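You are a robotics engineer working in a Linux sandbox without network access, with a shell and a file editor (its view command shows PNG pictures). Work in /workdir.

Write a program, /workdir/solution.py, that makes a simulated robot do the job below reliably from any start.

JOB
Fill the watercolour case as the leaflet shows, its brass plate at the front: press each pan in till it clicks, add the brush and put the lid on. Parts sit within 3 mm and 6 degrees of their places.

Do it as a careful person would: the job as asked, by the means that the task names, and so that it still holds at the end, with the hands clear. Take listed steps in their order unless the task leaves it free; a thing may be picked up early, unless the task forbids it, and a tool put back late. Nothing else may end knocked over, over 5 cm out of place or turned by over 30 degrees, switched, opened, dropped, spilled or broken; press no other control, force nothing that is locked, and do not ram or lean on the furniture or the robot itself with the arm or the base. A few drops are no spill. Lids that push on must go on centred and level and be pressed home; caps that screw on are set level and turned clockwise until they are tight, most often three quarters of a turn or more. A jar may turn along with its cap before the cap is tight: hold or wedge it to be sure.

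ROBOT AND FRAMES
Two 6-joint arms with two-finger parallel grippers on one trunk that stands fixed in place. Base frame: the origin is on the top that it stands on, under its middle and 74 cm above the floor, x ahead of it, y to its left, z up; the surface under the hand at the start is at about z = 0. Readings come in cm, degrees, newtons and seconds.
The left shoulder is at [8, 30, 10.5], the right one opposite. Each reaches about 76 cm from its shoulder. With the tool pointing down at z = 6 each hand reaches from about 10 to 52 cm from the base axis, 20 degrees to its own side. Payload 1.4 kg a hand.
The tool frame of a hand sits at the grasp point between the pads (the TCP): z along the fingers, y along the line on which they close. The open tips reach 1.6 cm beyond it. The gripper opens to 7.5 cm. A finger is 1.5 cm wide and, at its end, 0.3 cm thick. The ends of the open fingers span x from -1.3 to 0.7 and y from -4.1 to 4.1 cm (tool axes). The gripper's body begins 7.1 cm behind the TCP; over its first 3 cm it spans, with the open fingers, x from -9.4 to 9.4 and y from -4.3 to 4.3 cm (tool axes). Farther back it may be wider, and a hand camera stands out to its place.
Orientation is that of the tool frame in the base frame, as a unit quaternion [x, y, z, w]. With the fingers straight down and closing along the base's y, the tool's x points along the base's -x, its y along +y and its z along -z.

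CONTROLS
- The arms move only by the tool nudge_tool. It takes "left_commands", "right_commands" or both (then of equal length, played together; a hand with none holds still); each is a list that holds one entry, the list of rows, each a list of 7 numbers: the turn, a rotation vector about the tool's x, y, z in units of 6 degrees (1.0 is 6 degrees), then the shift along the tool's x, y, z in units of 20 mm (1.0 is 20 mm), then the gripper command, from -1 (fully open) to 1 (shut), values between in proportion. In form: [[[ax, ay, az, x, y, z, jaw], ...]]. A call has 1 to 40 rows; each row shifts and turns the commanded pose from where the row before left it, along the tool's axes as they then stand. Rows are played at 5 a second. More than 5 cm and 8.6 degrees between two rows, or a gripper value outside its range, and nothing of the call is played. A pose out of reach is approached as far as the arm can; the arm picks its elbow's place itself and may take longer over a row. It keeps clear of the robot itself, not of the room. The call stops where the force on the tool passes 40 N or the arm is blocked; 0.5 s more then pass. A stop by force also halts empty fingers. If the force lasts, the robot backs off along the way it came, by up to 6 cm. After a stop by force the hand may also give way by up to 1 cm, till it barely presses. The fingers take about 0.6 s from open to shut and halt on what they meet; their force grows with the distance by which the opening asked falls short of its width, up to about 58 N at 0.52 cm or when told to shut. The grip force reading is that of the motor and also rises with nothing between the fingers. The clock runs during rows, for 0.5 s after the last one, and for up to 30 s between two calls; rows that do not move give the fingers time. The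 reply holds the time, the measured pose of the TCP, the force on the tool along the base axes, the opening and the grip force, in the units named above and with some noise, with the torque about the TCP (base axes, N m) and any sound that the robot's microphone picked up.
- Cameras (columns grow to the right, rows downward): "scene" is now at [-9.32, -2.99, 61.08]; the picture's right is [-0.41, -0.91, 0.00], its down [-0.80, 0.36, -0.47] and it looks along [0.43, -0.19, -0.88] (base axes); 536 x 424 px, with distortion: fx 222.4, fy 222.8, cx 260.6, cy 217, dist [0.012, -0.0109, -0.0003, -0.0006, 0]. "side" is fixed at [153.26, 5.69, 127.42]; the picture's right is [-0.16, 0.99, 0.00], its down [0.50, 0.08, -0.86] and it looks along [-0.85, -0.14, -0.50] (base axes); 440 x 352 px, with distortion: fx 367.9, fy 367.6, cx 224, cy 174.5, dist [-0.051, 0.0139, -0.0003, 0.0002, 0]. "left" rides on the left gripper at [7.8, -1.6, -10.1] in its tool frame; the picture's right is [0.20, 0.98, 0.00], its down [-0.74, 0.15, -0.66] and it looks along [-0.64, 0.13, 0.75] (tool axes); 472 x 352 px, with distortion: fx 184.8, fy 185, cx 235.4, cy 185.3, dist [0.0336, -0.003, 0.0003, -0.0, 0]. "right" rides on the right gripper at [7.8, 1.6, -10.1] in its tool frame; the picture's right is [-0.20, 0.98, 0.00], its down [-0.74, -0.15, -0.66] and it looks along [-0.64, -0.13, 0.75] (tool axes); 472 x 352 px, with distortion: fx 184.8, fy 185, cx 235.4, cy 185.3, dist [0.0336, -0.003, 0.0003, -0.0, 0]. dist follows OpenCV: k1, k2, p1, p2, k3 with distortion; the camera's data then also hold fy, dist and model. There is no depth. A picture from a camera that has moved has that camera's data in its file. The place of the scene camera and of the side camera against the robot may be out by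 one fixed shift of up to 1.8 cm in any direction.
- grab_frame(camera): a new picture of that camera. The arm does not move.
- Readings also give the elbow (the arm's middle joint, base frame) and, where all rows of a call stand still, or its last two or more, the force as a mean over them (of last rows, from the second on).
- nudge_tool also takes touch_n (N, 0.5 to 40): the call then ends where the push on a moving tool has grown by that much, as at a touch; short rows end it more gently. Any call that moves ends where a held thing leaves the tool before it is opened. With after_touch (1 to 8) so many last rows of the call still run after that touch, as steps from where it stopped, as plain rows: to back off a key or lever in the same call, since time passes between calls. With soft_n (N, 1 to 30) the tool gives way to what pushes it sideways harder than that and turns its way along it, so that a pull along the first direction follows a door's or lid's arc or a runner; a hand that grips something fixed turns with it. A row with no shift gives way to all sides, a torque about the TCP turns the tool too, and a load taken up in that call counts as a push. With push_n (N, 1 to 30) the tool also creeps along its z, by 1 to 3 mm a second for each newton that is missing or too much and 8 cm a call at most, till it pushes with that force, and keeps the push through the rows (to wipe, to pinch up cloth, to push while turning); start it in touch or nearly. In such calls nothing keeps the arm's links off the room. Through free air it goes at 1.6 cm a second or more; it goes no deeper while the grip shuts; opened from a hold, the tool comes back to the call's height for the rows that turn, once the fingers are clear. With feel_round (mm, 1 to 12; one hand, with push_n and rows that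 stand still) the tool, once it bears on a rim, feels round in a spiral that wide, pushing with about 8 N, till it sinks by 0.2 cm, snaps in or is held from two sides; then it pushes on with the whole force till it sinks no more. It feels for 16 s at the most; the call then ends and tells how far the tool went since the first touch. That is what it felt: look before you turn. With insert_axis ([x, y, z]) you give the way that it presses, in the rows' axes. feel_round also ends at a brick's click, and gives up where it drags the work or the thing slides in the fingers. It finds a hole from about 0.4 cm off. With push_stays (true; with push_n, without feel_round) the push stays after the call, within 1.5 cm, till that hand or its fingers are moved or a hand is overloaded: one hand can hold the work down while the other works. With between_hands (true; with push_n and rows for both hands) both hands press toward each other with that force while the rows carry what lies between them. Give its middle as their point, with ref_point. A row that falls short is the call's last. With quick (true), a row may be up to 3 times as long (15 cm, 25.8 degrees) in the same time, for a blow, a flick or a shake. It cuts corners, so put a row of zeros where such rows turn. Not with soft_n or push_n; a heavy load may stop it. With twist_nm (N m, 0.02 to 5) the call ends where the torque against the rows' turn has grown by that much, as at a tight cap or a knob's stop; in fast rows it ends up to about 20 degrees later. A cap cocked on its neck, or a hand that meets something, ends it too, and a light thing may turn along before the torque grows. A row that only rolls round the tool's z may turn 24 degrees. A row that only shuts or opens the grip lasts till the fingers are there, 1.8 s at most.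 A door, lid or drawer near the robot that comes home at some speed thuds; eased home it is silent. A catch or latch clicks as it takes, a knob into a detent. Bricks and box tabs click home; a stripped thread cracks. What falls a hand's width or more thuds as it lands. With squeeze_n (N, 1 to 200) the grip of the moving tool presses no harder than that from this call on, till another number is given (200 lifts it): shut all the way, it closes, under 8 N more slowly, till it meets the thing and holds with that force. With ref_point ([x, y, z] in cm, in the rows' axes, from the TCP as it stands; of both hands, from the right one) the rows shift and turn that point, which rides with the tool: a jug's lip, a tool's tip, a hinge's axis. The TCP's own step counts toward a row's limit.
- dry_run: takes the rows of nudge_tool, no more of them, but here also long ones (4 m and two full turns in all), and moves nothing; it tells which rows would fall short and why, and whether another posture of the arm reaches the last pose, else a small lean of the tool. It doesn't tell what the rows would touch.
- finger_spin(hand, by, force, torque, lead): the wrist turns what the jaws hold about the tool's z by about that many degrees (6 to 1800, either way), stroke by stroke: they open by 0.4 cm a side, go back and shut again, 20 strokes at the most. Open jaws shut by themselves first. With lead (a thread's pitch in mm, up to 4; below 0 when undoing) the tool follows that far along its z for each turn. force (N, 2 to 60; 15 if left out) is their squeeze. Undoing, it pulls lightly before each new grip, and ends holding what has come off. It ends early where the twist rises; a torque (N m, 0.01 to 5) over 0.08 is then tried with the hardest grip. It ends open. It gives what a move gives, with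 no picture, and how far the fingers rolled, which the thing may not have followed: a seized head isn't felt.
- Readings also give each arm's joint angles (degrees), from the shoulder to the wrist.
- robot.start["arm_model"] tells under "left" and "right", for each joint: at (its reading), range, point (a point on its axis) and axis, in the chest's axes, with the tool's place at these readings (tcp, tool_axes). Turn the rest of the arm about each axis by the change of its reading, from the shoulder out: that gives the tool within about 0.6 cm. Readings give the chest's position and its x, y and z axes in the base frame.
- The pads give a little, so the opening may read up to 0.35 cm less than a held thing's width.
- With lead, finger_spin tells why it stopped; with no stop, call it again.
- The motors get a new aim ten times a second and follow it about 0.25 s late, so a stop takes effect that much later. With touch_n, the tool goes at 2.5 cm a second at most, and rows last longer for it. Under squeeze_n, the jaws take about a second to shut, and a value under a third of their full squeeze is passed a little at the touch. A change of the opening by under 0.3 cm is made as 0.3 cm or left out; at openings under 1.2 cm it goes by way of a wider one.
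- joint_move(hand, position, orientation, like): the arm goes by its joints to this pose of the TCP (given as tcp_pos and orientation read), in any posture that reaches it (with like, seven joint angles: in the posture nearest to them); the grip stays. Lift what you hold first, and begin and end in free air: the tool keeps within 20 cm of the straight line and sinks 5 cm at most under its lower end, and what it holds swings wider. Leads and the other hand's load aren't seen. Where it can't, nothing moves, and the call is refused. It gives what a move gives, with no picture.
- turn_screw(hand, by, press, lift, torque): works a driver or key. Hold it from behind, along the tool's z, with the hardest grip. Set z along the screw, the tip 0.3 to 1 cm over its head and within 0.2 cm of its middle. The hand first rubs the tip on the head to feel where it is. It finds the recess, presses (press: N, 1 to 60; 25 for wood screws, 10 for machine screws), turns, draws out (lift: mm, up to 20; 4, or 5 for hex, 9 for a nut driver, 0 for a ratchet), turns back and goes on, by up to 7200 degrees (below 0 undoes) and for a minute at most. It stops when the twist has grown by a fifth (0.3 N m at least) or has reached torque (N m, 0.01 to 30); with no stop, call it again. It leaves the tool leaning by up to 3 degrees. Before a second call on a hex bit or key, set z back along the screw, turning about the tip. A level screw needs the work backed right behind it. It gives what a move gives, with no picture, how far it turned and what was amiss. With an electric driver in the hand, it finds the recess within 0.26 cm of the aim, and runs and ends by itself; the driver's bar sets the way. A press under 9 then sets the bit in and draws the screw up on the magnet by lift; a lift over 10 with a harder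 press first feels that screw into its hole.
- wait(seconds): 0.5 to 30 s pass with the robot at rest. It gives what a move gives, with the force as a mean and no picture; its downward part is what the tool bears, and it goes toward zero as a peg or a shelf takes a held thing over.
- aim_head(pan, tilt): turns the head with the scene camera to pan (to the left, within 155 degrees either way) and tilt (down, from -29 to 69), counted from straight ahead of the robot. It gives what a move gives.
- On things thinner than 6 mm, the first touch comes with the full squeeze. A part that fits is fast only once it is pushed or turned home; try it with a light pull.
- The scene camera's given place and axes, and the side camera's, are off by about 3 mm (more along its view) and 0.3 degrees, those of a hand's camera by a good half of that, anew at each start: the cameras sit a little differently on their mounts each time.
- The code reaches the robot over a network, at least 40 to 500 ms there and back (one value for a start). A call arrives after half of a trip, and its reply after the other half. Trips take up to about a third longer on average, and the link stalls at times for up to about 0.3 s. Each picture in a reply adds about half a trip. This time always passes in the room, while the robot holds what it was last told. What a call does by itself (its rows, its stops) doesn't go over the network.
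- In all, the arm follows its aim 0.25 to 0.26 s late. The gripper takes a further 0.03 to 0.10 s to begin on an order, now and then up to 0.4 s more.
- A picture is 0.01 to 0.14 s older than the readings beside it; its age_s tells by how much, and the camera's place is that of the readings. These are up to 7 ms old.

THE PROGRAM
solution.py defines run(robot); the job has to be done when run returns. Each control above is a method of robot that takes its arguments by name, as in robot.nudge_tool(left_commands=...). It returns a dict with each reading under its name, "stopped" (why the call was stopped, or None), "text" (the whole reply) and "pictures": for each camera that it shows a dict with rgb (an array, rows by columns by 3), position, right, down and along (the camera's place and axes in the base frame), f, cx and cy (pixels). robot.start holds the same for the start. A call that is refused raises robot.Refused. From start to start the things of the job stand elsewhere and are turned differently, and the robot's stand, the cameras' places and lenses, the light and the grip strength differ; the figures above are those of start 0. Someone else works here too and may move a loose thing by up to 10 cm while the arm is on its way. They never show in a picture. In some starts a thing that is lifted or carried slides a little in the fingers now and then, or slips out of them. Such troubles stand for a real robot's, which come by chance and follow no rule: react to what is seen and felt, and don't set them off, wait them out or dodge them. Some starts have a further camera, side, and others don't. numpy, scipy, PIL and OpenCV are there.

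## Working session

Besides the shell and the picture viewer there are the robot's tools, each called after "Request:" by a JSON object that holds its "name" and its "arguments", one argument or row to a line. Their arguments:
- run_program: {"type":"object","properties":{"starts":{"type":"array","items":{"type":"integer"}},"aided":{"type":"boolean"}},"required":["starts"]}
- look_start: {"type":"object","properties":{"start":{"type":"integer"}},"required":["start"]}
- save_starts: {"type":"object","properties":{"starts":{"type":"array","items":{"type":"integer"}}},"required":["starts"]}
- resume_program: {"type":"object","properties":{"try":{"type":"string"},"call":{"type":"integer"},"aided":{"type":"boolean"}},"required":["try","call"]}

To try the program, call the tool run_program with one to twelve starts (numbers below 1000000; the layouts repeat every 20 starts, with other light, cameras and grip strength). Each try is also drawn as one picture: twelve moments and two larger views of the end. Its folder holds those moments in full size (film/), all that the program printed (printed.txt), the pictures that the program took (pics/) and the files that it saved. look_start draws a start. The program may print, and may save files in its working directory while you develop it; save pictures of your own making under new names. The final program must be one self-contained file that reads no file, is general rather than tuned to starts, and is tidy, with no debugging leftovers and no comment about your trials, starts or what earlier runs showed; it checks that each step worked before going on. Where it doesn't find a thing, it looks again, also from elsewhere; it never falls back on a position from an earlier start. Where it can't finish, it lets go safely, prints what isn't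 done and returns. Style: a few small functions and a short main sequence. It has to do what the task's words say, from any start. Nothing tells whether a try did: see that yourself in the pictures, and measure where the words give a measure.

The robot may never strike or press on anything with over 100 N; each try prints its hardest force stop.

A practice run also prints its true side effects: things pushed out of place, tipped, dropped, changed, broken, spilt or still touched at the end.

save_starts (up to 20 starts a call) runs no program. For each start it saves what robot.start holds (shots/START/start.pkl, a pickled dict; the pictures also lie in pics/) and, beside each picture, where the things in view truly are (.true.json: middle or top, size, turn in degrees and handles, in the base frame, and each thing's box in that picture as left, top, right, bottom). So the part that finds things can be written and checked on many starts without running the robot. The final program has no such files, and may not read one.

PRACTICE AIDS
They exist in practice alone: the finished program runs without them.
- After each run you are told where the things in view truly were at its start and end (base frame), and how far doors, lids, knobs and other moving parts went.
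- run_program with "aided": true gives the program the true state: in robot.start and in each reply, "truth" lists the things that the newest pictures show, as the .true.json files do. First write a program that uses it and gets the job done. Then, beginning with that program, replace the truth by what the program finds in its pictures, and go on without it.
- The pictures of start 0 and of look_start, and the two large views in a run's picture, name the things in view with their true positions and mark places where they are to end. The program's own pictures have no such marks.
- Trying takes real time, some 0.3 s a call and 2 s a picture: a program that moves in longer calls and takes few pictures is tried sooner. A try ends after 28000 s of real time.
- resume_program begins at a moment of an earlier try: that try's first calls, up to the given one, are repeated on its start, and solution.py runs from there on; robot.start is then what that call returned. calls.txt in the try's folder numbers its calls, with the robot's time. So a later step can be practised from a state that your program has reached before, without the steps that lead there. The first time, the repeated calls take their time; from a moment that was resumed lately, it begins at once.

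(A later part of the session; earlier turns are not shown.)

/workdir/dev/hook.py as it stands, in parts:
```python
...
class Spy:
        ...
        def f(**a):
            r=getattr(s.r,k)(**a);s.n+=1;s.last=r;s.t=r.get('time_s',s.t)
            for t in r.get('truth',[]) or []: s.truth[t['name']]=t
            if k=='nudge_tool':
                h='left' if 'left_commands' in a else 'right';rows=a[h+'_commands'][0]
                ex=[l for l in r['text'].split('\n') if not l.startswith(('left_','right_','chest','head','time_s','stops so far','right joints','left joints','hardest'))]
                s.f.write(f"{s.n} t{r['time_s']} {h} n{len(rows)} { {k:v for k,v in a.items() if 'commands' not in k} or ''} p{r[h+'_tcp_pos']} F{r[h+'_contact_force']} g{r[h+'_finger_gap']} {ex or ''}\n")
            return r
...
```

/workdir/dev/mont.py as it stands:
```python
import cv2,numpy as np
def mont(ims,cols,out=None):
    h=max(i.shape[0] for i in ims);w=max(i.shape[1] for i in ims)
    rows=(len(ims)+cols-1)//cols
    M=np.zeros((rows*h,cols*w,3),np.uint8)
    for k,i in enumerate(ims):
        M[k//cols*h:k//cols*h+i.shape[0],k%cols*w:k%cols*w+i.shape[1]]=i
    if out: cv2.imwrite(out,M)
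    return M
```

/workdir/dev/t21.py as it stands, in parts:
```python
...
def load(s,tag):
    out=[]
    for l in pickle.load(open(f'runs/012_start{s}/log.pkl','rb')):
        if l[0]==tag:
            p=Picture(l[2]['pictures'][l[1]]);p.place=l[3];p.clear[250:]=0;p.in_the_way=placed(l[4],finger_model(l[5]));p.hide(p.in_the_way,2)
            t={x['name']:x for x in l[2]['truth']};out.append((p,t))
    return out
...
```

```bash
cd /workdir; cat > dev/t30.py <<'E'
from dv import *
for s in(2,10,12,16):
    M=pickle.load(open(f'runs/016_start{s}/moves.pkl','rb'))
    for h in('right','left'):
        A=[m for m in M if m[1]==h and m[2]]
        if len(A)<10: continue
        q0,a0,g,a1,q1,sag=[np.array([m[k] for m in A]) for k in range(3,9)];lag=a1-q1;d=q1-q0;small=np.abs(g-q0).max(1)<9
        print(s,h,len(A),small.sum())
        for j in range(6):
            o=[]
            for sel in(small&(d[:,j]>.3),small&(d[:,j]<-.3),~small&(d[:,j]>3),~small&(d[:,j]<-3)):
                o.append('%5.2f±%.2f(%d)'%(np.median(lag[sel,j]),1.48*np.median(abs(lag[sel,j]-np.median(lag[sel,j]))),sel.sum()) if sel.sum() else '-')
            if h=='right' or j in(1,2): print('   j',j,*o,'miss rms small %.2f'%np.sqrt(np.mean((g-q1)[small,j]**2)))
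E
python3 dev/t30.py
```

```text
2 right 47 29
   j 0  0.32±0.04(7) -0.06±0.00(1)  0.26±0.10(6) -0.03±0.17(8) miss rms small 0.10
   j 1  1.01±0.18(10) -0.80±0.21(5)  0.57±0.42(5) -0.83±0.27(8) miss rms small 0.36
   j 2 -0.30±0.30(16) -1.40±0.60(5)  0.16±0.41(9) -0.87±0.97(8) miss rms small 0.48
   j 3  0.78±0.27(4)  0.03±0.22(20)  0.77±0.55(8) -0.35±0.47(7) miss rms small 0.37
   j 4  0.61±0.10(4) -0.30±0.24(4)  0.30±0.02(3) -0.88±0.53(2) miss rms small 0.18
   j 5  0.68±0.12(3) -0.33±0.18(12)  0.60±0.16(8) -0.45±0.21(5) miss rms small 0.22
2 left 12 7
   j 1  0.52±0.08(2) -  0.86±0.00(1)  0.09±0.00(1) miss rms small 0.31
   j 2  0.48±0.11(2) -0.38±0.01(2)  0.73±0.22(2) -0.81±0.12(3) miss rms small 0.23
10 right 235 149
   j 0  0.00±0.19(18) -0.42±0.17(27) -0.15±0.12(20) -0.12±0.25(29) miss rms small 0.13
   j 1  0.65±0.17(44) -0.82±0.32(46)  0.76±0.75(25) -0.26±0.56(22) miss rms small 0.48
   j 2  0.14±0.37(108) -0.54±0.48(28)  0.07±0.39(25) -0.81±0.48(53) miss rms small 0.67
   j 3  0.20±0.30(25) -0.24±0.26(108)  0.37±0.39(52) -0.20±0.36(25) miss rms small 0.61
   j 4  0.18±0.16(34) -0.37±0.16(33)  0.28±0.14(15) -0.41±0.16(13) miss rms small 0.19
   j 5  0.03±0.16(42) -0.46±0.18(49)  0.40±0.18(23) -0.39±0.27(31) miss rms small 0.24
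10 left 82 46
   j 1  0.38±0.20(16) -0.94±0.14(4)  0.60±0.34(6)  0.25±0.06(6) miss rms small 0.26
   j 2  0.59±0.49(21) -0.65±0.34(7)  0.58±0.24(10) -0.40±0.30(25) miss rms small 0.28
12 right 252 158
   j 0 -1.43±0.60(21) -2.24±0.42(34) -1.61±0.74(24)  0.42±0.94(34) miss rms small 0.15
   j 1  2.83±0.53(61)  0.25±0.68(25)  3.26±1.55(30)  2.27±0.48(30) miss rms small 0.69
   j 2 -2.48±1.15(107) -3.33±2.60(19) -2.57±1.14(28) -3.43±1.59(60) miss rms small 0.68
   j 3  1.22±0.70(21)  0.26±0.43(111)  0.96±0.48(58)  0.34±0.34(21) miss rms small 0.61
   j 4  0.09±0.22(40) -0.45±0.24(25)  0.20±0.21(17) -0.50±0.15(21) miss rms small 0.20
   j 5 -1.66±0.60(52) -2.27±0.38(53)  1.16±0.75(25) -2.10±0.93(33) miss rms small 0.24
12 left 59 36
   j 1  0.75±0.12(14) -0.50±0.45(4)  0.63±0.36(6) -0.41±0.64(8) miss rms small 0.33
   j 2 -0.10±0.17(19) -0.76±0.30(11)  0.00±0.53(10) -0.82±0.42(12) miss rms small 0.44
16 right 165 97
   j 0  0.30±0.07(17) -0.21±0.15(9)  0.18±0.27(19) -0.26±0.21(27) miss rms small 0.12
   j 1  0.23±0.20(41) -1.06±0.48(12)  0.39±0.47(24) -0.35±0.24(23) miss rms small 0.25
   j 2  0.71±0.22(69) -0.02±0.46(11)  0.49±0.23(24) -0.33±0.30(42) miss rms small 0.32
   j 3  0.09±0.31(9) -0.50±0.15(72)  0.39±0.24(41) -0.43±0.32(19) miss rms small 0.26
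   j 4  0.21±0.22(22) -0.32±0.07(14)  0.41±0.05(8) -0.46±0.11(6) miss rms small 0.16
   j 5  0.26±0.17(23) -0.24±0.10(27)  0.26±0.22(26) -0.40±0.23(19) miss rms small 0.20
16 left 10 5
   j 1  0.30±0.07(3) -  0.43±0.00(1)  0.31±0.39(2) miss rms small 0.35
   j 2  0.49±0.00(3) -  0.45±0.06(2) -0.65±0.08(3) miss rms small 0.11
```

```bash
cd /workdir; cat > dev/t31.py <<'E'
from dv import *
s,a,b=sys.argv[1],int(sys.argv[2]),int(sys.argv[3])
for n,h,free,q0,a0,g,a1,q1,sag in pickle.load(open(f'runs/{s}/moves.pkl','rb')):
    if a<=n<=b: print(n,int(free),'q',q1[1:4].round(0),'want',(g-q0)[:5],'dcmd',(a1-a0)[1:4],'got',(q1-q0)[:5],'lag',(a1-q1)[1:4])
E
python3 dev/t31.py 016_start2 84 106;python3 dev/t31.py 016_start10 566 586; grep -A1 'press_pan_in.* [a-z]* -*1$' runs/016_start1[026]/trace.txt | grep -c .; grep -h 'press_pan_in\|truth' runs/016_start1[026]/trace.txt | grep -B2 False | grep -v '^--\|False' | paste - - | cut -c1-120
```

```text
84 1 q [39. 68. 71.] want [ 0.   -0.11  1.26 -0.7   0.03] dcmd [-1.15  2.3  -0.7 ] got [ 0.1  -0.03  1.52 -0.69  0.26] lag [-0.08 -0.61  0.12]
85 0 q [40. 69. 70.] want [-0.09  0.09  1.5  -1.93 -0.22] dcmd [ 1.13  1.5  -1.93] got [-0.16  0.13  1.18 -1.64 -0.13] lag [ 0.93 -0.29 -0.17]
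86 0 q [39. 70. 70.] want [-1.58  0.11  0.64 -0.79 -0.03] dcmd [ 0.11  0.32 -0.5 ] got [-0.85 -0.13  0.55 -0.15 -0.71] lag [ 1.16 -0.51 -0.52]
87 0 q [35. 77. 63.] want [ 0.91 -4.17  8.04 -7.73  4.1 ] dcmd [-5.41  7.94 -7.09] got [ 1.17 -4.39  7.68 -6.95  2.79] lag [ 0.15 -0.25 -0.66]
88 0 q [41. 69. 71.] want [ 2.61  6.99 -7.9   6.83  6.82] dcmd [ 7.8  -9.29  8.41] got [ 2.87  5.91 -8.15  7.96  6.44] lag [ 2.04 -1.4  -0.21]
89 0 q [41. 69. 70.] want [ 0.27  2.47  1.05 -3.23  0.34] dcmd [ 1.39  1.84 -2.9 ] got [ 0.31  0.    0.29 -0.46  0.58] lag [ 3.43  0.15 -2.65]
90 0 q [41. 69. 70.] want [-0.04  3.06  2.48 -5.09 -0.24] dcmd [ 0.6   1.72 -2.32] got [ 0.1   0.17 -0.08  0.04  0.35] lag [ 3.86  1.95 -5.01]
91 0 q [41. 70. 70.] want [-0.14  3.6   4.1  -7.39 -0.58] dcmd [ 0.71  1.54 -2.25] got [-0.05 -0.13  0.52 -0.49  0.34] lag [ 4.7   2.97 -6.78]
92 0 q [42. 66. 72.] want [-0.09  1.72 -2.81  1.51 -0.92] dcmd [-2.02 -7.43  9.21] got [-0.1   1.18 -3.42  2.69 -0.24] lag [ 1.5  -1.04 -0.26]
93 1 q [42. 57. 81.] want [ 0.   -0.14 -8.06  8.2   0.  ] dcmd [-0.69 -8.66  9.39] got [-0.11  0.05 -9.02  8.49 -0.22] lag [ 0.77 -0.68  0.63]
94 1 q [32. 74. 66.] want [ -0.61 -10.69  16.62 -14.92  -2.23] dcmd [-11.54  17.66 -15.72] got [ -0.62  -9.82  16.9  -14.93  -1.94] lag [-0.95  0.08 -0.16]
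96 1 q [31. 79. 61.] want [ 0.02 -0.44  3.57 -4.13  0.57] dcmd [-0.59  3.67 -4.21] got [ 0.02 -1.08  4.53 -4.68  0.33] lag [-0.32 -0.89  0.38]
98 1 q [32. 77. 62.] want [ 0.33  1.69 -1.11  0.33  0.89] dcmd [ 2.52 -1.94  1.03] got [ 0.31  1.49 -2.15  0.95  0.93] lag [ 0.93 -0.89  0.56]
99 1 q [33. 79. 60.] want [ 0.01  0.3   1.58 -1.25 -0.04] dcmd [ 0.3   2.62 -2.05] got [ 0.14  0.44  1.82 -1.68  0.21] lag [ 0.78 -0.09  0.19]
100 0 q [33. 80. 59.] want [-0.13  0.19  1.28 -1.44 -0.25] dcmd [ 0.19  1.28 -1.44] got [-0.33  0.29  0.73 -0.93 -0.25] lag [ 0.69  0.46 -0.32]
101 0 q [30. 85. 56.] want [ 0.28 -2.91  5.61 -2.73  0.01] dcmd [-3.86  5.06 -2.23] got [ 0.35 -2.78  5.02 -3.24  0.07] lag [-0.39  0.5   0.69]
102 0 q [34. 79. 62.] want [-1.87  3.69 -5.42  5.89 -3.77] dcmd [ 4.87 -7.05  6.19] got [-1.97  3.28 -5.37  5.64 -3.73] lag [ 1.19 -1.18  1.24]
103 0 q [42. 69. 72.] want [  2.17   8.67 -10.63   8.76   5.33] dcmd [  8.26 -10.58   8.51] got [  2.11   8.03 -10.7    9.89   5.02] lag [ 1.42 -1.06 -0.14]
104 0 q [42. 68. 72.] want [ 0.38  2.39  0.22 -2.97  0.29] dcmd [ 1.76  1.16 -2.64] got [ 0.41  0.29 -0.16 -0.13  0.68] lag [ 2.88  0.26 -2.65]
105 0 q [42. 69. 71.] want [-0.03  2.69  2.11 -5.15 -0.39] dcmd [ 0.59  1.75 -2.32] got [ 0.04 -0.21  0.54 -0.56  0.24] lag [ 3.69  1.47 -4.41]
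106 0 q [42. 69. 71.] want [-0.07  3.61  3.11 -6.84 -0.63] dcmd [ 0.7   1.54 -2.25] got [-0.02 -0.22  0.51 -0.5   0.24] lag [ 4.61  2.5  -6.15]
567 1 q [52. 45. 77.] want [ 0.16 -3.65 10.15 -5.79 -0.81] dcmd [-4.29 10.52 -6.21] got [ 0.1  -2.25  8.83 -5.08 -0.47] lag [-0.17 -1.21  0.55]
569 1 q [51. 48. 75.] want [ 0.15 -2.12  4.22 -3.06 -0.38] dcmd [-1.78  3.58 -2.65] got [ 0.09 -1.93  3.71 -2.63 -0.37] lag [-0.36 -0.7   0.11]
571 1 q [51. 48. 75.] want [ 0.04 -0.63  1.28 -0.88 -0.12] dcmd [-0.24  0.62 -0.49] got [-0.07 -0.39  0.69 -0.41 -0.1 ] lag [-0.6  -0.12 -0.35]
572 1 q [51. 51. 72.] want [ 0.11 -0.51  4.05 -3.65 -0.02] dcmd [-0.51  4.05 -3.65] got [ 0.14 -0.15  3.27 -3.24 -0.11] lag [-0.96  0.66 -0.76]
574 1 q [51. 38. 83.] want [  0.     2.85 -15.75  12.9   -0.  ] dcmd [  3.37 -15.92  12.98] got [ -0.02   1.22 -14.21  12.07   0.  ] lag [ 1.71 -1.93  0.87]
575 1 q [  8. 108.  69.] want [-18.13 -44.3   70.35 -14.45   2.79] dcmd [-44.3   71.39 -15.25] got [-18.31 -43.38  69.73 -14.33   2.48] lag [ 0.79 -0.26 -0.05]
577 1 q [  8. 113.  65.] want [ 0.81 -0.63  5.58 -4.74  0.94] dcmd [-1.39  5.36 -4.62] got [ 1.09 -0.45  5.11 -4.33  1.05] lag [-0.43  0.21 -0.45]
579 1 q [  8. 114.  63.] want [ 0.03  0.13  1.12 -1.42 -0.14] dcmd [ 1.38  1.   -1.39] got [-0.02 -0.08  1.06 -1.42 -0.32] lag [ 0.82  0.27 -0.45]
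580 1 q [  8. 114.  62.] want [ 0.04  0.41  0.54 -0.68  0.18] dcmd [ 0.41  0.54 -0.68] got [-0.06  0.36  0.65 -0.82  0.37] lag [ 0.87  0.15 -0.31]
581 0 q [  9. 115.  61.] want [ 0.1   0.71  1.27 -1.91 -0.19] dcmd [ 0.71  1.27 -1.91] got [ 0.15  0.57  1.11 -1.67 -0.13] lag [ 1.01  0.31 -0.55]
582 0 q [ 11. 113.  62.] want [ 0.12  2.95 -2.63 -0.25 -0.09] dcmd [ 2.81 -3.84 -0.01] got [ 0.03  2.43 -2.2   1.02  0.12] lag [ 1.39 -1.33 -1.58]
583 0 q [  8. 117.  57.] want [ 2.39 -3.04  4.2  -5.98  2.97] dcmd [-4.6   5.68 -4.71] got [ 2.32 -3.63  4.11 -4.48  3.24] lag [ 0.41  0.24 -1.81]
584 0 q [  1. 123.  52.] want [-3.68 -5.6   6.38 -6.92 -6.25] dcmd [-6.19  6.29 -5.42] got [-3.51 -6.29  5.74 -5.6  -4.98] lag [ 0.51  0.79 -1.64]
585 0 q [  0. 124.  50.] want [-0.87  1.14  3.62 -4.73 -1.3 ] dcmd [ 1.5   2.98 -3.4 ] got [-0.94 -1.03  1.32 -1.33 -1.27] lag [ 3.04  2.46 -3.7 ]
586 0 q [  0. 124.  51.] want [ 0.07  0.46 -0.6   1.21 -0.03] dcmd [-1.71 -3.94  5.41] got [ 0.1  -0.01 -0.2   0.43  0.04] lag [ 1.34 -1.29  1.27]
137
  # > press_pan_in 187 red 1	  # truth ([35.5, -18.8, 2.5], -94.0, 1) ([31.8, -16.6, 1.9], -94.0, 0)
  # > press_pan_in 202 red -1	  # truth ([35.5, -18.8, 2.4], -95.0, 2) ([31.8, -16.6, 1.9], -94.0, 0)
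  # > press_pan_in 217 red 1	  # truth ([35.5, -18.9, 2.5], -94.0, 2) ([31.8, -16.6, 1.9], -94.0, 0)
  # > press_pan_in 232 red -1	  # truth ([35.5, -18.8, 2.5], -94.0, 2) ([31.8, -16.6, 1.9], -94.0, 0)
  # > press_pan_in 75 white 1	  # truth ([35.5, -18.5, 2.4], -92.0, 0) ([31.3, -27.8, 1.9], -92.0, 0)
  # > press_pan_in 90 white -1	  # truth ([35.5, -18.5, 2.4], -92.0, 1) ([31.3, -27.8, 1.9], -92.0, 0)
  # > press_pan_in 105 white 1	  # truth ([35.5, -18.4, 2.4], -92.0, 1) ([31.3, -27.8, 1.9], -92.0, 0)
  # > press_pan_in 120 white -1	  # truth ([35.9, -18.5, 2.6], -92.0, 1) ([31.3, -27.8, 1.9], -92.0, 0)
  # > press_pan_in 259 red 1	  # truth ([35.1, -29.8, 2.3], 88.0, 1) ([31.3, -27.8, 1.9], -92.0, 0)
  # > press_pan_in 274 red -1	  # truth ([35.1, -29.8, 2.3], 89.0, 1) ([31.3, -27.8, 1.9], -92.0, 0)
  # > press_pan_in 73 white 1	  # truth ([27.5, -11.0, 2.5], -75.0, 3) ([26.1, -21.2, 1.9], -75.0, 0)
  # > press_pan_in 223 red 1	  # truth ([30.3, -22.1, 2.3], -76.0, 3) ([26.1, -21.2, 1.9], -76.0, 0)
  # > press_pan_in 238 red -1	  # truth ([30.3, -22.1, 2.3], -75.0, 2) ([26.1, -21.2, 1.9], -76.0, 0)
  # > press_pan_in 253 red 1	  # truth ([30.3, -22.1, 2.3], -75.0, 3) ([26.1, -21.2, 1.9], -76.0, 0)
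```

```bash
cd /workdir; wc -l src/*.py dev/hook.py; cat src/a_geo.py src/b_mod.py src/b_vis.py
```

```text
   72 src/a_geo.py
   76 src/b_mod.py
  167 src/b_vis.py
   72 src/b_w_find.py
  210 src/c_arm.py
  395 src/d_job.py
   78 dev/hook.py
 1070 total
"""Fills the watercolour case as its leaflet shows: twelve pans, then the brush, then the lid.

Things are modelled as coloured boxes. The head camera finds them roughly; the hand cameras fit
the models to their edges, which also tells how far the arm's readings are out. Lengths are in cm,
angles in degrees, and a pose is a 4 x 4 matrix.
"""
import itertools

import cv2
import numpy as np
from numpy.linalg import inv, norm
from scipy import ndimage
from scipy.optimize import least_squares
from scipy.spatial.transform import Rotation


class Trouble(Exception):
    """A step did not work."""


# ---------------------------------------------------------------- poses

def pose(position=(0, 0, 0), rotation=np.eye(3)):
    matrix = np.eye(4)
    matrix[:3, :3], matrix[:3, 3] = rotation, position
    return matrix


def shift(x=0, y=0, z=0):
    return pose((x, y, z))


def turn(axes, angles):
    return pose(rotation=Rotation.from_euler(axes, angles, degrees=True).as_matrix())


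def flat(x, y, z, yaw):
    return shift(x, y, z) @ turn("Z", yaw)


def twist(change):
    return pose(change[3:], Rotation.from_rotvec(change[:3], degrees=True).as_matrix())


def untwist(matrix):
    return np.r_[Rotation.from_matrix(matrix[:3, :3]).as_rotvec(degrees=True), matrix[:3, 3]]


def apply(matrix, points):
    return np.asarray(points, float) @ matrix[:3, :3].T + matrix[:3, 3]


def yaw_of(matrix):
    return np.degrees(np.arctan2(matrix[1, 0], matrix[0, 0]))


def tilt_of(matrix):
    return np.degrees(np.arccos(np.clip(matrix[2, 2], -1, 1)))


def level(matrix):
    return flat(*matrix[:3, 3], yaw_of(matrix))


def wrap(angle):
    return (angle + 180) % 360 - 180


def apart(a, b):
    return norm(a[:2, 3] - b[:2, 3])


# ---------------------------------------------------------------- what the things look like

DEBUG = []
TABLE, WOOD, STEEL, PLASTIC, DARK = (185, 158, 120), (135, 85, 55), (190, 188, 183), (225, 218, 205), (60, 60, 60)
BRASS, BEECH, LACQUER, HAIR = (170, 135, 30), (200, 125, 65), (155, 42, 45), (110, 70, 35)
PAINTS = {"white": (245, 236, 216), "yellow": (246, 203, 55), "orange": (237, 120, 48), "red": (189, 46, 46),
          "pink": (255, 152, 180), "purple": (122, 80, 158), "blue": (56, 85, 156), "teal": (48, 151, 139),
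          "green": (85, 160, 60), "brown": (117, 73, 48), "grey": (138, 135, 127), "black": (50, 48, 46)}
PAN_WIDTH, PAN_LENGTH, PAN_HEIGHT = 3.0, 4.4, 1.9
FLOOR, PLATE, CRADLE, WALL = 1.2, 1.7, 2.65, 3.8   # heights in the case; the brush's axis lies at CRADLE
PITCH = 3.8      # between the pockets of a row, and from the middle to each row
LIP = .5         # the lid reaches this far down into the case
BOARD, RESTS = .9, 2.2   # heights of the boards that the parts lie on, and of the brush's axis


def block(x, y, z, colour):
    return np.array(list(itertools.product(x, y, z)), float), colour


def both(half):
    return -half, half


def placed(where, solids):
    return [(apply(where, corners), colour) for corners, colour in solids]


def frame(x, y, thickness, height, colour):
    return [solid for s in (-1, 1) for solid in (block(both(x), ((y - thickness) * s, y * s), (0, height), colour),
                                                 block(((x - thickness) * s, x * s), both(y), (0, height), colour))]


def pan_model(colour):
    x, y, paint = PAN_WIDTH / 2, PAN_LENGTH / 2, PAINTS[colour]
    return [block(both(x), both(y), (0, .8), PLASTIC), block(both(x), both(y), (.8, 1.73), paint),
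            block(both(x), both(y), (1.73, 1.75), PLASTIC), block(both(x - .15), both(y - .15), (1.75, PAN_HEIGHT), paint)]


def pocket(colour):
    """Where the leaflet puts a pan. The case's x runs along it and its y to the back, away from the brass plate."""
    row, column = divmod(list(PAINTS).index(colour), 6)
    return shift((column - 2.5) * PITCH, PITCH * (1 - 2 * row), FLOOR)


def case_model(seated=()):
    level, x, y = (FLOOR + .1, PLATE), 1.54, 2.24
    solids = frame(12.5, 8.8, .78, WALL, WOOD)
    solids += [block(both(12.5), both(8.8), (0, level[0]), WOOD), block(both(11.7), both(PITCH - y), level, STEEL)]
    solids += [block((i * PITCH - PITCH / 2 + x, i * PITCH + PITCH / 2 - x), both(8), level, STEEL) for i in range(-2, 3)]
    for s in (-1, 1):
        solids += [block(both(11.72), ((PITCH + y) * s, 8.02 * s), level, STEEL),
                   block(((2.5 * PITCH + x) * s, 11.72 * s), both(8.02), level, STEEL)]
    return solids + [solid for colour in seated for solid in placed(pocket(colour), pan_model(colour)[1:])]


def lid_model():
    """What shows of the clear lid: its lip and its knob."""
    knob = [block(both(r), both(.414 * r), z, BEECH) for r, z in ((1, (.8, 2.05)), (1.4, (2.05, 3.5)))]
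    return frame(11.65, 7.92, .42, LIP, BEECH) + [solid for k in range(4) for solid in placed(turn("Z", 45 * k), knob)]


def brush_model():
    """x points to the bristles."""
    radii = [(-9.5, .31), (-2.3, .55), (4.66, .5), (7.17, .36), (7.88, .45), (9.4, .05)]
    return [(np.array([(x, i * r, j * r * .4) for x, r in ends for i in (-1, 1) for j in (-1, 1)]), colour)
            for *ends, colour in zip(radii, radii[1:], (LACQUER, LACQUER, STEEL, HAIR, HAIR))]


def finger_model(gap):
    """The two fingertips, then the two roots, in the tool frame."""
    levels = [(1.47, -.48, .67, .26), (-1.6, -3.0, .71, .78), (-6.8, -5.2, 2.1, 2.0)]  # z, least x, most x, thickness
    return [(np.array([(level[i], side * (gap / 2 + j * level[3]), level[0])
                       for i in (1, 2) for j in (0, 1) for level in levels[k:k + 2]]), DARK)
            for k in (0, 1) for side in (-1, 1)]


# ---------------------------------------------------------------- fitting models to pictures

EDGES = np.array([(i, j) for i, j in itertools.combinations(range(8), 2) if i ^ j in (1, 2, 4)])
FACES = np.array([[0, 1, 2], [4, 5, 6], [0, 1, 4], [2, 3, 6], [0, 2, 4], [1, 3, 5]])  # the top comes last
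SHADES = np.array([.62, .62, .62, .62, .62, 1])
CONTRAST = np.float32([[2, -2, 0], [0, -1.5, 1.5], [1 / 3, 1 / 3, 1 / 3]]).T / 130


def camera_pose(data):
    axes = np.array([data["right"], data["down"], data["along"]]).T
    return pose(data["position"], Rotation.from_matrix(axes).as_matrix())


def sample(image, pixels):
    pixels = pixels.astype(np.float32)
    return cv2.remap(image, pixels[..., 0], pixels[..., 1], cv2.INTER_LINEAR)


def tones(rgb):
    """Redness, yellowness and brightness, on a log scale."""
    return np.log(np.asarray(rgb, float) + 20) @ np.array([[1, -1, 0], [0, 1, -1], [1 / 3] * 3]).T


def alike(rgb, colour):
    wanted = tones(colour)
    spread = .06 + .16 * norm(wanted[:2])
    return np.exp(-np.square((tones(rgb) - wanted) / [spread, spread, .3]).sum(-1) / 2)


class Picture:
    """An undistorted picture with its colours balanced on the wooden top, and its camera's pose."""

    def __init__(self, data):
        self.lens = np.array([[data["f"], 0, data["cx"]], [0, data.get("fy", data["f"]), data["cy"]], [0, 0, 1.0]])
        distortion = np.array(data.get("dist", np.zeros(5)), float)
        self.rgb = cv2.undistort(np.float32(data["rgb"]), self.lens, distortion)
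        for _ in range(3):
            coarse = self.rgb[::4, ::4].reshape(-1, 3)
            wooden = alike(coarse, TABLE)
            self.rgb *= TABLE / np.median(coarse[wooden >= np.quantile(wooden, .75)], axis=0)
        inside = cv2.undistort(np.ones(self.rgb.shape[:2], np.uint8), self.lens, distortion)
        self.clear = cv2.erode(inside, np.ones((9, 9)), borderValue=0)
        self.place = camera_pose(data)
        self.in_the_way = []

    def project(self, points):
        seen = apply(inv(self.place), points) @ self.lens.T
        return seen[..., :2] / np.maximum(seen[..., 2:], .1)

    def rays(self, pixels):
        return np.dstack([pixels, np.ones(pixels.shape[:2])]) @ (self.place[:3, :3] @ inv(self.lens)).T

    def hide(self, solids, margin):
        """Leaves the pixels that the solids cover out of all fits."""
        covered = np.zeros_like(self.clear)
        for corners, _ in solids:
            cv2.fillConvexPoly(covered, cv2.convexHull(np.int32(self.project(corners).round())), 1)
        self.clear[cv2.dilate(covered, np.ones((2 * margin + 1,) * 2)) > 0] = 0

    def render(self, solids, pixels):
        """Depth and colour that the solids would show at these pixels."""
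        rays = self.rays(pixels).reshape(-1, 3).astype(np.float32)
        u, v = pixels.reshape(-1, 2).T.copy()
        depth, colours = np.full(len(rays), 1e3), np.full((len(rays), 3), TABLE, np.float32)
        for corners, colour in solids:
            outline = self.project(corners)
            low, high = outline.min(0), outline.max(0)
            near = np.flatnonzero((u > low[0]) & (u < high[0]) & (v > low[1]) & (v < high[1]))
            a, b, c = corners[FACES.T]
            normals = np.cross(b - a, c - a)
            normals *= np.sign(((a - corners.mean(0)) * normals).sum(1))[:, None]
            slopes = normals @ rays[near].T + 1e-12
            meets = ((a - self.place[:3, 3]) * normals).sum(1)[:, None] / slopes
            entries = np.where(slopes < 0, meets, 0)
            entry = entries.max(0)
            hit = (entry < np.where(slopes > 0, meets, 1e3).min(0)) & (entry < depth[near])
            depth[near[hit]] = entry[hit]
            colours[near[hit]] = SHADES[entries[:, hit].argmax(0), None] * colour
        return depth.reshape(pixels.shape[:2]), colours.reshape(*pixels.shape[:2], 3)


def edge_points(solids, spacing):
    ends = np.concatenate([corners[EDGES] for corners, _ in solids])
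    spans = ends[:, 1] - ends[:, 0]
    counts = (norm(spans, axis=1) / spacing).astype(int)
    which = np.repeat(np.arange(len(ends)), counts)
    share = (np.concatenate([np.arange(count) for count in counts]) + .5) / counts[which]
    return ends[which, 0] + share[:, None] * spans[which], spans[which]


def match_edges(picture, solids, around, reach, spacing):
    """For points on the visible edges: how well the picture matches at each half pixel across the edge."""
    points, spans = edge_points(solids, spacing)
    pixels = picture.project(points)
    along = picture.project(points + .01 * spans) - pixels
    along /= norm(along, axis=1, keepdims=True) + 1e-9
    across = along[:, ::-1] * [1, -1]
    scene = solids + around + picture.in_the_way

    def strip(keep, steps):
        return pixels[keep, None] + np.asarray(steps)[:, None] * across[keep, None]

    keep = np.flatnonzero(sample(picture.clear, pixels[None])[0])
    if len(keep):
        depth, colours = picture.render(scene, strip(keep, [-.1, .1]))
        visible = depth.min(1) > apply(inv(picture.place), points[keep])[:, 2] - .1
        keep = keep[visible & (norm((colours[:, 0] - colours[:, 1]) @ CONTRAST, axis=1) > .25)]
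    if len(keep) < 12:
        return None
    window = np.hanning(21)[1:-1]
    model = ndimage.gaussian_filter1d(picture.render(scene, strip(keep, np.arange(-4.75, 5, .5)))[1], 2, axis=1)
    model = np.diff(model @ CONTRAST, axis=1) * window[:, None]
    line = strip(keep, np.arange(-4.75 - reach, 5 + reach, .5))
    seen = sum(sample(picture.rgb, line + k * along[keep, None]) for k in (-1, 0, 1)) @ CONTRAST / 3
    seen = np.lib.stride_tricks.sliding_window_view(np.diff(seen, axis=1), len(window), axis=1)
    size = norm(model, axis=(1, 2))[:, None] + 1e-6
    response = np.einsum("nsck,nkc->ns", seen, model) / size
    likeness = response / (np.sqrt(np.einsum("nsck,k->ns", seen ** 2, window)) + .15 * size)
    return points[keep], across[keep], response, likeness


def nearest_peaks(response, likeness, expected, width):
    """Where each edge point is seen, near where it is expected, and with what weight."""
    steps = (np.arange(1, response.shape[1] - 1) - (response.shape[1] - 1) / 2) / 2
    before, here, after = response[:, :-2], response[:, 1:-1], response[:, 2:]
    merit = (here > before) * (here >= after) * np.clip(likeness[:, 1:-1] - .2, 0, 1)
    best = np.arange(len(here)), (merit * np.exp(-((steps - expected[:, None]) / width) ** 2 / 4.5)).argmax(1)
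    found = steps[best[1]] + np.clip((before - after)[best] / np.minimum((before - 2 * here + after)[best], -1e-9), -1, 1) / 4
    return found, merit[best] / (1 + ((found - expected) / width) ** 2) ** 2


def fit(picture, guess, solids, play, off=.6, around=()):
    """The pose at which the solids match the picture, and the share of their edges that then do.

    play says how far the guess may be out: three turns and three shifts, in the thing's own axes.
    The edges are sought up to off cm from where the guess puts them.
    """
    scale = picture.lens[0, 0] / norm(guess[:3, 3] - picture.place[:3, 3])
    spacing = np.clip(np.ptp(np.vstack([corners for corners, _ in solids])) / 8, 1.6, 3) / scale
    change, prior, share = np.zeros(6), np.diag(1 / np.square(play)), 0
    for reach in (int(np.clip(off * scale, 5, 20)), 4, 3):
        start, current = change, guess @ twist(change)
        matched = match_edges(picture, placed(current, solids), list(around), reach, spacing)
        if matched is None:
            return current, 0
        points, across, response, likeness = matched
        own, pixels = apply(inv(current), points), picture.project(points)

        def moved(trial):
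            return ((picture.project(apply(guess @ twist(trial), own)) - pixels) * across).sum(1)

        slopes = np.stack([moved(start + step) * 1e3 for step in np.eye(6) * 1e-3], 1)
        expected = np.zeros(len(points))
        if reach > 4:
            shifts = np.mgrid[-reach:reach + 1, -reach:reach + 1].reshape(2, -1).T @ across.T
            columns = np.clip(np.rint(2 * (shifts + reach)).astype(int), 0, 4 * reach)
            expected = shifts[np.maximum(likeness, 0)[np.arange(len(points)), columns].sum(1).argmax()]
        for width in (4, 3, 2, 1.5, 1) if reach > 4 else (1.5, 1, .8, .8):
            found, weight = nearest_peaks(response, likeness, expected, width)
            change = change + np.linalg.solve(slopes.T @ (slopes * weight[:, None]) + prior,
                                              slopes.T @ (weight * (found - moved(change))) - prior @ change)
            expected = moved(change)
        share = np.mean(weight > .15)
        DEBUG[:] = pixels + expected[:, None] * across, weight, found - expected, own, across
    return guess @ twist(change), share
```

```bash
cd /workdir; cat src/b_w_find.py src/c_arm.py
```

```text
# ---------------------------------------------------------------- finding things

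CELL = 1 / 3   # of the views from above in which things are looked for


def patches(picture, colour, shape, centre, radius):
    """Where a level rectangle (length, width, border, height) of this colour may be: (score, pose), best first."""
    length, width, border, height = shape
    span = np.arange(-round(length / 2 / CELL) - 12, round(length / 2 / CELL) + 13) * CELL
    steps = np.arange(-radius + span[0], radius + span[-1], CELL)
    grid = np.dstack(np.meshgrid(centre[0] + steps, centre[1] + steps, height))
    pixels = picture.project(grid)
    valid = np.float64(sample(picture.clear, pixels))
    found = alike(sample(picture.rgb, pixels), colour) * valid
    yaws, scores = np.arange(0, 180, min(10, 100 / length)), []
    for yaw in yaws:
        own = abs(apply(turn("Z", -yaw), np.dstack(np.meshgrid(span, span, 0))))
        inside = np.minimum(length / 2 - own[..., 0], width / 2 - own[..., 1])
        inside = np.minimum(inside, border - inside)
        means = [cv2.filter2D(found, -1, mask / mask.sum()) / np.maximum(cv2.filter2D(valid, -1, mask / mask.sum()), .6)
                 for mask in (np.clip(inside / CELL + .5, 0, 1), (inside < -.4) & (inside > -1.4))]
        scores.append(means[0] - means[1])
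    best = np.max(scores, 0) * (norm(grid[..., :2] - centre[:2], axis=2) < radius)
    peaks = np.argwhere((best > .12) & (best == ndimage.maximum_filter(best, 9)))
    return sorted(((best[i, j], flat(*grid[i, j], yaws[np.argmax([score[i, j] for score in scores])])) for i, j in peaks),
                  key=lambda patch: -patch[0])


def best_fit(picture, guesses, solids, play, off, least):
    where, share = max((fit(picture, guess, solids, play, off) for guess in guesses), key=lambda f: f[1], default=(None, 0))
    return where if share > least else None


def brass_first(picture, case):
    """The case's pose, turned round if the yellower of its two long walls is at the back."""
    strip = np.dstack(np.meshgrid(np.linspace(-2, 2, 9), [-8.3, -8.6], WALL))
    turned = [case, case @ turn("Z", 180)]
    pixels = [picture.project(apply(where, strip)) for where in turned]
    front, back = (np.median(tones(sample(picture.rgb, p)) @ [-1, 1, 0] * sample(picture.clear, p)) for p in pixels)
    return turned[int(back > front)] if max(front, back) > .1 else None


def find_case(picture, near, radius, seated):
    solids, play = case_model(seated), (2, 2, 4, 2, 2, 1)
    guesses = [where @ shift(z=-3) for _, where in patches(picture, WOOD, (25.4, 18, 1.4, 3), near, radius)[:3]]
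    case = best_fit(picture, guesses, solids, play, 2, .25)
    case = None if case is None else brass_first(picture, case)
    return None if case is None else best_fit(picture, [case], solids, play, .6, .5)


def find_lid(picture, near, radius):
    guesses = [where @ flat(0, 0, -3.2, yaw) for height in (BOARD, WALL)
               for _, where in patches(picture, BEECH, (2.8, 2.8, 9, height + 3.2), near, radius)[:2] for yaw in range(0, 180, 12)]
    lid = best_fit(picture, guesses, lid_model(), (2, 2, 6, 1, 1, 1), 1.5, .25)
    return None if lid is None else best_fit(picture, [lid], lid_model(), (2, 2, 2, 1, 1, 1), .6, .45)


def find_brush(picture, near, radius):
    guesses = [where @ turn("Z", yaw) @ shift(x) for _, where in patches(picture, LACQUER, (14, 1, 9, RESTS), near, radius)[:2]
               for yaw in (0, 180) for x in (-1.5, .5, 2.5, 4.5)]
    return best_fit(picture, guesses, brush_model(), (.1, 2, 4, 1.5, 1, .6), 1.5, .45)


def find_pan(picture, near, radius, colour):
    """From afar by its colour alone; from close by, its edges have to fit too."""
    found = patches(picture, PAINTS[colour], (4.1, 2.7, 9, BOARD + PAN_HEIGHT), near, radius)
    guesses = [where @ flat(0, 0, -PAN_HEIGHT, 90) for _, where in found[:4]]
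    if picture.place[2, 3] > 40:
        return guesses[0] if found and found[0][0] > .2 else None
    return best_fit(picture, guesses, pan_model(colour), (4, 4, 6, 1, 1, .8), 1, .4)


# ---------------------------------------------------------------- the arms

UPPER_ARM, FOREARM, WRIST, TOOL = 26.4, (-6.0, 24.5), 7.4, (4.4, 0, 16.63)
LOWEST = np.array([-140, -60, 25, -80, -80, -115])
HIGHEST = np.array([140, 110, 165, 84, 80, 115])
FRICTION = np.array([.2, .52, .52, .4, .3, .36])   # by how much each joint trails its command
TIP = 1.6          # the fingertips lie this far beyond the TCP
FULL_GAP = 7.5
CARRY = 8.2        # at this height of the TCP, a held thing clears everything


def grip(x=0, y=0, z=0, yaw=0, lean=0):
    """The tool's pose with its fingertips at this point. At yaw 0 the camera is toward -x; a negative lean lowers it."""
    return flat(x, y, z, yaw) @ turn("Y", 180 + lean) @ shift(z=-TIP)


class Arm:
    """One arm. Poses given to it are true ones: it allows for the offsets of its joints."""

    def __init__(self, robot, hand):
        self.robot, self.hand = robot, hand
        self.note(robot.start)
        self.base = np.array([6.0, 30.0 if hand == "left" else -30.0, 10.5])
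        self.offsets, self.sag = np.zeros(6), np.zeros(6)
        self.aim = self.home = self.reading
        self.gap, self.clicked = FULL_GAP, False
        self.held = None   # the pose of what it holds, in the tool frame
        self.mount = self.given_mount = inv(self.reading) @ camera_pose(robot.start["pictures"][hand])
        slopes = self.slopes(lambda tool: tool[:3, 3])
        self.doubt = inv(np.eye(6) / 2 ** 2 + slopes.T @ slopes / .4 ** 2)

    def links(self, q):
        """The frames of the upper arm, the forearm and the tool."""
        upper = pose(self.base) @ turn("Z", q[0]) @ shift(2) @ turn("Y", q[1])
        fore = upper @ shift(z=UPPER_ARM) @ turn("Y", q[2])
        wrist = fore @ shift(FOREARM[0], 0, FOREARM[1]) @ turn("Y", q[3]) @ shift(z=WRIST)
        return upper, fore, wrist @ turn("XZ", q[4:]) @ pose(TOOL)

    def forward(self, q):
        return self.links(q)[2]

    def polar(self, tool):
        """Bearing, radius and height of the wrist, then the tool's pitch, swing and roll."""
        x, y, z = apply(tool, -np.array(TOOL)) - self.base
        bearing = np.degrees(np.arctan2(y, x))
        pitch, swing, roll = Rotation.from_matrix((turn("Z", -bearing) @ tool)[:3, :3]).as_euler("YXZ", degrees=True)
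        return np.array([bearing, np.hypot(x, y), z, pitch % 360, swing, roll])

    def from_polar(self, p):
        return pose(self.base) @ turn("Z", p[0]) @ shift(p[1], 0, p[2]) @ turn("YXZ", p[3:]) @ pose(TOOL)

    def joints(self, tool):
        bearing, r, z, pitch, swing, roll = self.polar(tool)
        r, z = r - 2 - WRIST * np.sin(np.radians(pitch)), z - WRIST * np.cos(np.radians(pitch))
        a, b = UPPER_ARM, np.hypot(*FOREARM)
        bend = np.arccos(np.clip((r * r + z * z - a * a - b * b) / (2 * a * b), -1, 1))
        shoulder = np.degrees(np.arctan2(r, z) - np.arctan2(b * np.sin(bend), a + b * np.cos(bend)))
        elbow = np.degrees(bend - np.arctan2(*FOREARM))
        return np.array([bearing, shoulder, elbow, pitch - shoulder - elbow, swing, roll])

    def reaches(self, tool, margin=0):
        """Whether the joints allow this pose, with fingers and camera clear of the arm's own base."""
        q, foot = self.joints(tool) - self.offsets, pose(self.base)
        return (np.all((LOWEST + 2 * margin < q) & (q < HIGHEST - 2 * margin))
                and apart(tool, foot) > 14.5 + margin and apart(tool @ self.mount, foot) > 10 + margin)

    def eased(self, tool):
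        """The pose, leant outward or drawn outward as little as brings it within reach."""
        outward = flat(*tool[:3, 3], self.polar(tool)[0])
        near = apart(tool, pose(self.base)) < 25
        for amount in range(0, 45, 2):
            eased = outward @ (shift(amount / 4) if near else turn("Y", -amount)) @ inv(outward) @ tool
            if self.reaches(eased):
                return eased
        raise Trouble(f"the {self.hand} arm does not reach")

    def note(self, reply):
        rotation = Rotation.from_quat(reply[self.hand + "_orientation"]).as_matrix()
        self.reading, self.width = pose(reply[self.hand + "_tcp_pos"], rotation), reply[self.hand + "_finger_gap"]

    def tool(self):
        return self.forward(self.joints(self.reading) + self.offsets)

    def solids(self):
        upper, fore, tool = self.links(self.joints(self.reading))
        return (placed(upper, [block(both(5), both(5), (-5, 31), DARK)]) + placed(fore, [block((-10, 4), both(5), (-4, 32), DARK)])
                + placed(tool, [block(both(9.4), both(5), (-24, -7), DARK), block((-4, 2), both(5.5), (-7, 2), DARK)])
                + placed(pose(self.base), [block(both(5), both(11), (-11, -9), DARK), block(both(5), both(5), (-9, 0), DARK)]))

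    def play(self, aims, **options):
        """Sends the commanded pose through the given ones, a row each."""
        rows = []
        for aim in aims:
            change = untwist(inv(self.aim) @ aim)
            parts = 1 + int(max(norm(change[:3]) / 8.5, norm(change[3:]) / 4.9))
            rows += [[*(change / parts / [6, 6, 6, 2, 2, 2]).tolist(), 1 - 2 * self.gap / FULL_GAP]] * parts
            self.aim = self.aim @ np.linalg.matrix_power(twist(change / parts), parts)
        for first in range(0, len(rows), 40):
            reply = self.robot.nudge_tool(**{self.hand + "_commands": [rows[first:first + 40]]}, **options)
            self.note(reply)
            self.clicked |= "heard: snap" in reply["text"]
            if reply["stopped"] or "out of reach" in reply["text"]:
                self.aim = self.reading
                raise Trouble(reply["stopped"] or f"the {self.hand} arm fell short")

    def path(self, start, end, step):
        """Poses from start to end that swing round the arm's base."""
        a, b = self.polar(start), self.polar(end)

        def between(t):
            tool = self.from_polar(a + (b - a) * t)
            return shift(z=start[2, 3] + (end[2, 3] - start[2, 3]) * t - tool[2, 3]) @ tool

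        parts = np.array([untwist(inv(between(t)) @ between(t + 1 / 8)) for t in np.arange(8) / 8])
        count = int(np.ceil(8 * max(norm(parts[:, :3], axis=1).max() / 7, norm(parts[:, 3:], axis=1).max() / step, .1)))
        return [between(t) for t in np.linspace(0, 1, count + 1)[1:]]

    def move(self, *targets, step=1.5, free=True, **options):
        """Goes through the targets, leading each joint by what friction and weight hold it back."""
        poses = [self.reading]
        for target in targets:
            poses += self.path(poses[-1], self.forward(self.joints(target) - self.offsets), step)
        start = q = self.joints(poses[0])
        lead, aims = np.clip(self.joints(self.aim) - q - self.sag, -FRICTION, FRICTION), []
        for goal in map(self.joints, poses[1:]):
            moving = abs(goal - q) > .05
            lead, q = np.where(moving, np.sign(goal - q) * FRICTION, lead), np.where(moving, goal, q)
            aims.append(self.forward(q + lead + self.sag))
        self.play(aims + aims[-1:] * 2 * free, **options)
        if free:
            q = self.joints(self.reading)
            lag = self.joints(self.aim) - q
            self.sag = np.where(abs(q - start) > .12, lag - lead, np.clip(self.sag, lag - FRICTION, lag + FRICTION))

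    def settle(self, target, tolerance=.12):
        """Goes to the target and takes out what the soft joints leave over."""
        for _ in range(4):
            self.move(target, step=1)
            miss = untwist(inv(self.tool()) @ target)
            if norm(miss[3:]) < tolerance and norm(miss[:3]) < 10 * tolerance:
                break

    def raised(self, tool):
        return self.eased(shift(z=max(CARRY - tool[2, 3], 0)) @ tool)

    def travel(self, target):
        """Goes up, across and down to the target."""
        now = self.tool()
        if now[2, 3] < CARRY - 1:
            self.move(self.eased(shift(z=min(2, CARRY - 1 - now[2, 3])) @ now), self.raised(now))
        self.move(self.raised(target), self.eased(target), step=3.5)

    def rest(self):
        if apart(self.tool(), self.home) > 3:
            self.travel(self.home)

    def set_gap(self, gap, **options):
        self.gap = gap
        self.play([self.aim], **options)

    def release(self, gap):
        self.held = None
        self.set_gap(gap)

    def take(self, thing, widths, squeeze):
        """Shuts the fingers on a thing at this pose."""
        self.set_gap(0, squeeze_n=squeeze)
        if not widths[0] < self.width < widths[1]:
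            raise Trouble("the fingers did not close on it")
        self.held = inv(self.tool()) @ thing

    def slopes(self, measure):
        """How a measure of the tool's pose changes with each joint."""
        q = self.joints(self.reading) + self.offsets
        return np.stack([measure(self.forward(q + step)) - measure(self.forward(q - step)) for step in np.eye(6) / 2], 1)

    def learn(self, seen, height, spread):
        """Adjusts the offsets so that a thing seen at this pose stands level at its height; gives its pose anew."""
        relative = inv(self.tool()) @ seen

        def miss(tool):
            thing = tool @ relative
            return np.r_[np.degrees(thing[:2, 2]), thing[2, 3] - height]

        slopes = self.slopes(miss)
        self.doubt += np.eye(6) * .1 ** 2
        gain = self.doubt @ slopes.T @ inv(slopes @ self.doubt @ slopes.T + np.diag(np.square(spread)))
        self.offsets = self.offsets - gain @ miss(self.tool())
        self.doubt -= gain @ slopes @ self.doubt
        return self.tool() @ relative

    def calibrate(self, data):
        """Finds where the camera truly sits, from the fingertips in its picture."""
        picture, fingers = Picture(data), finger_model(self.width)
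        picture.place = self.mount
        picture.clear[205:] = 0
        where, share = fit(picture, np.eye(4), fingers[:2], (.1, .1, .1, .25, .25, .25), around=fingers[2:])
        if share > .6:
            self.mount = inv(where) @ self.mount

    def look(self):
        picture = Picture(self.robot.grab_frame(camera=self.hand)["pictures"][self.hand])
        self.reading = picture.place @ inv(self.given_mount)
        picture.place = self.tool() @ self.mount
        picture.clear[250:] = 0
        picture.in_the_way = placed(self.tool(), finger_model(self.width))
        picture.hide(picture.in_the_way, 2)
        return picture
```

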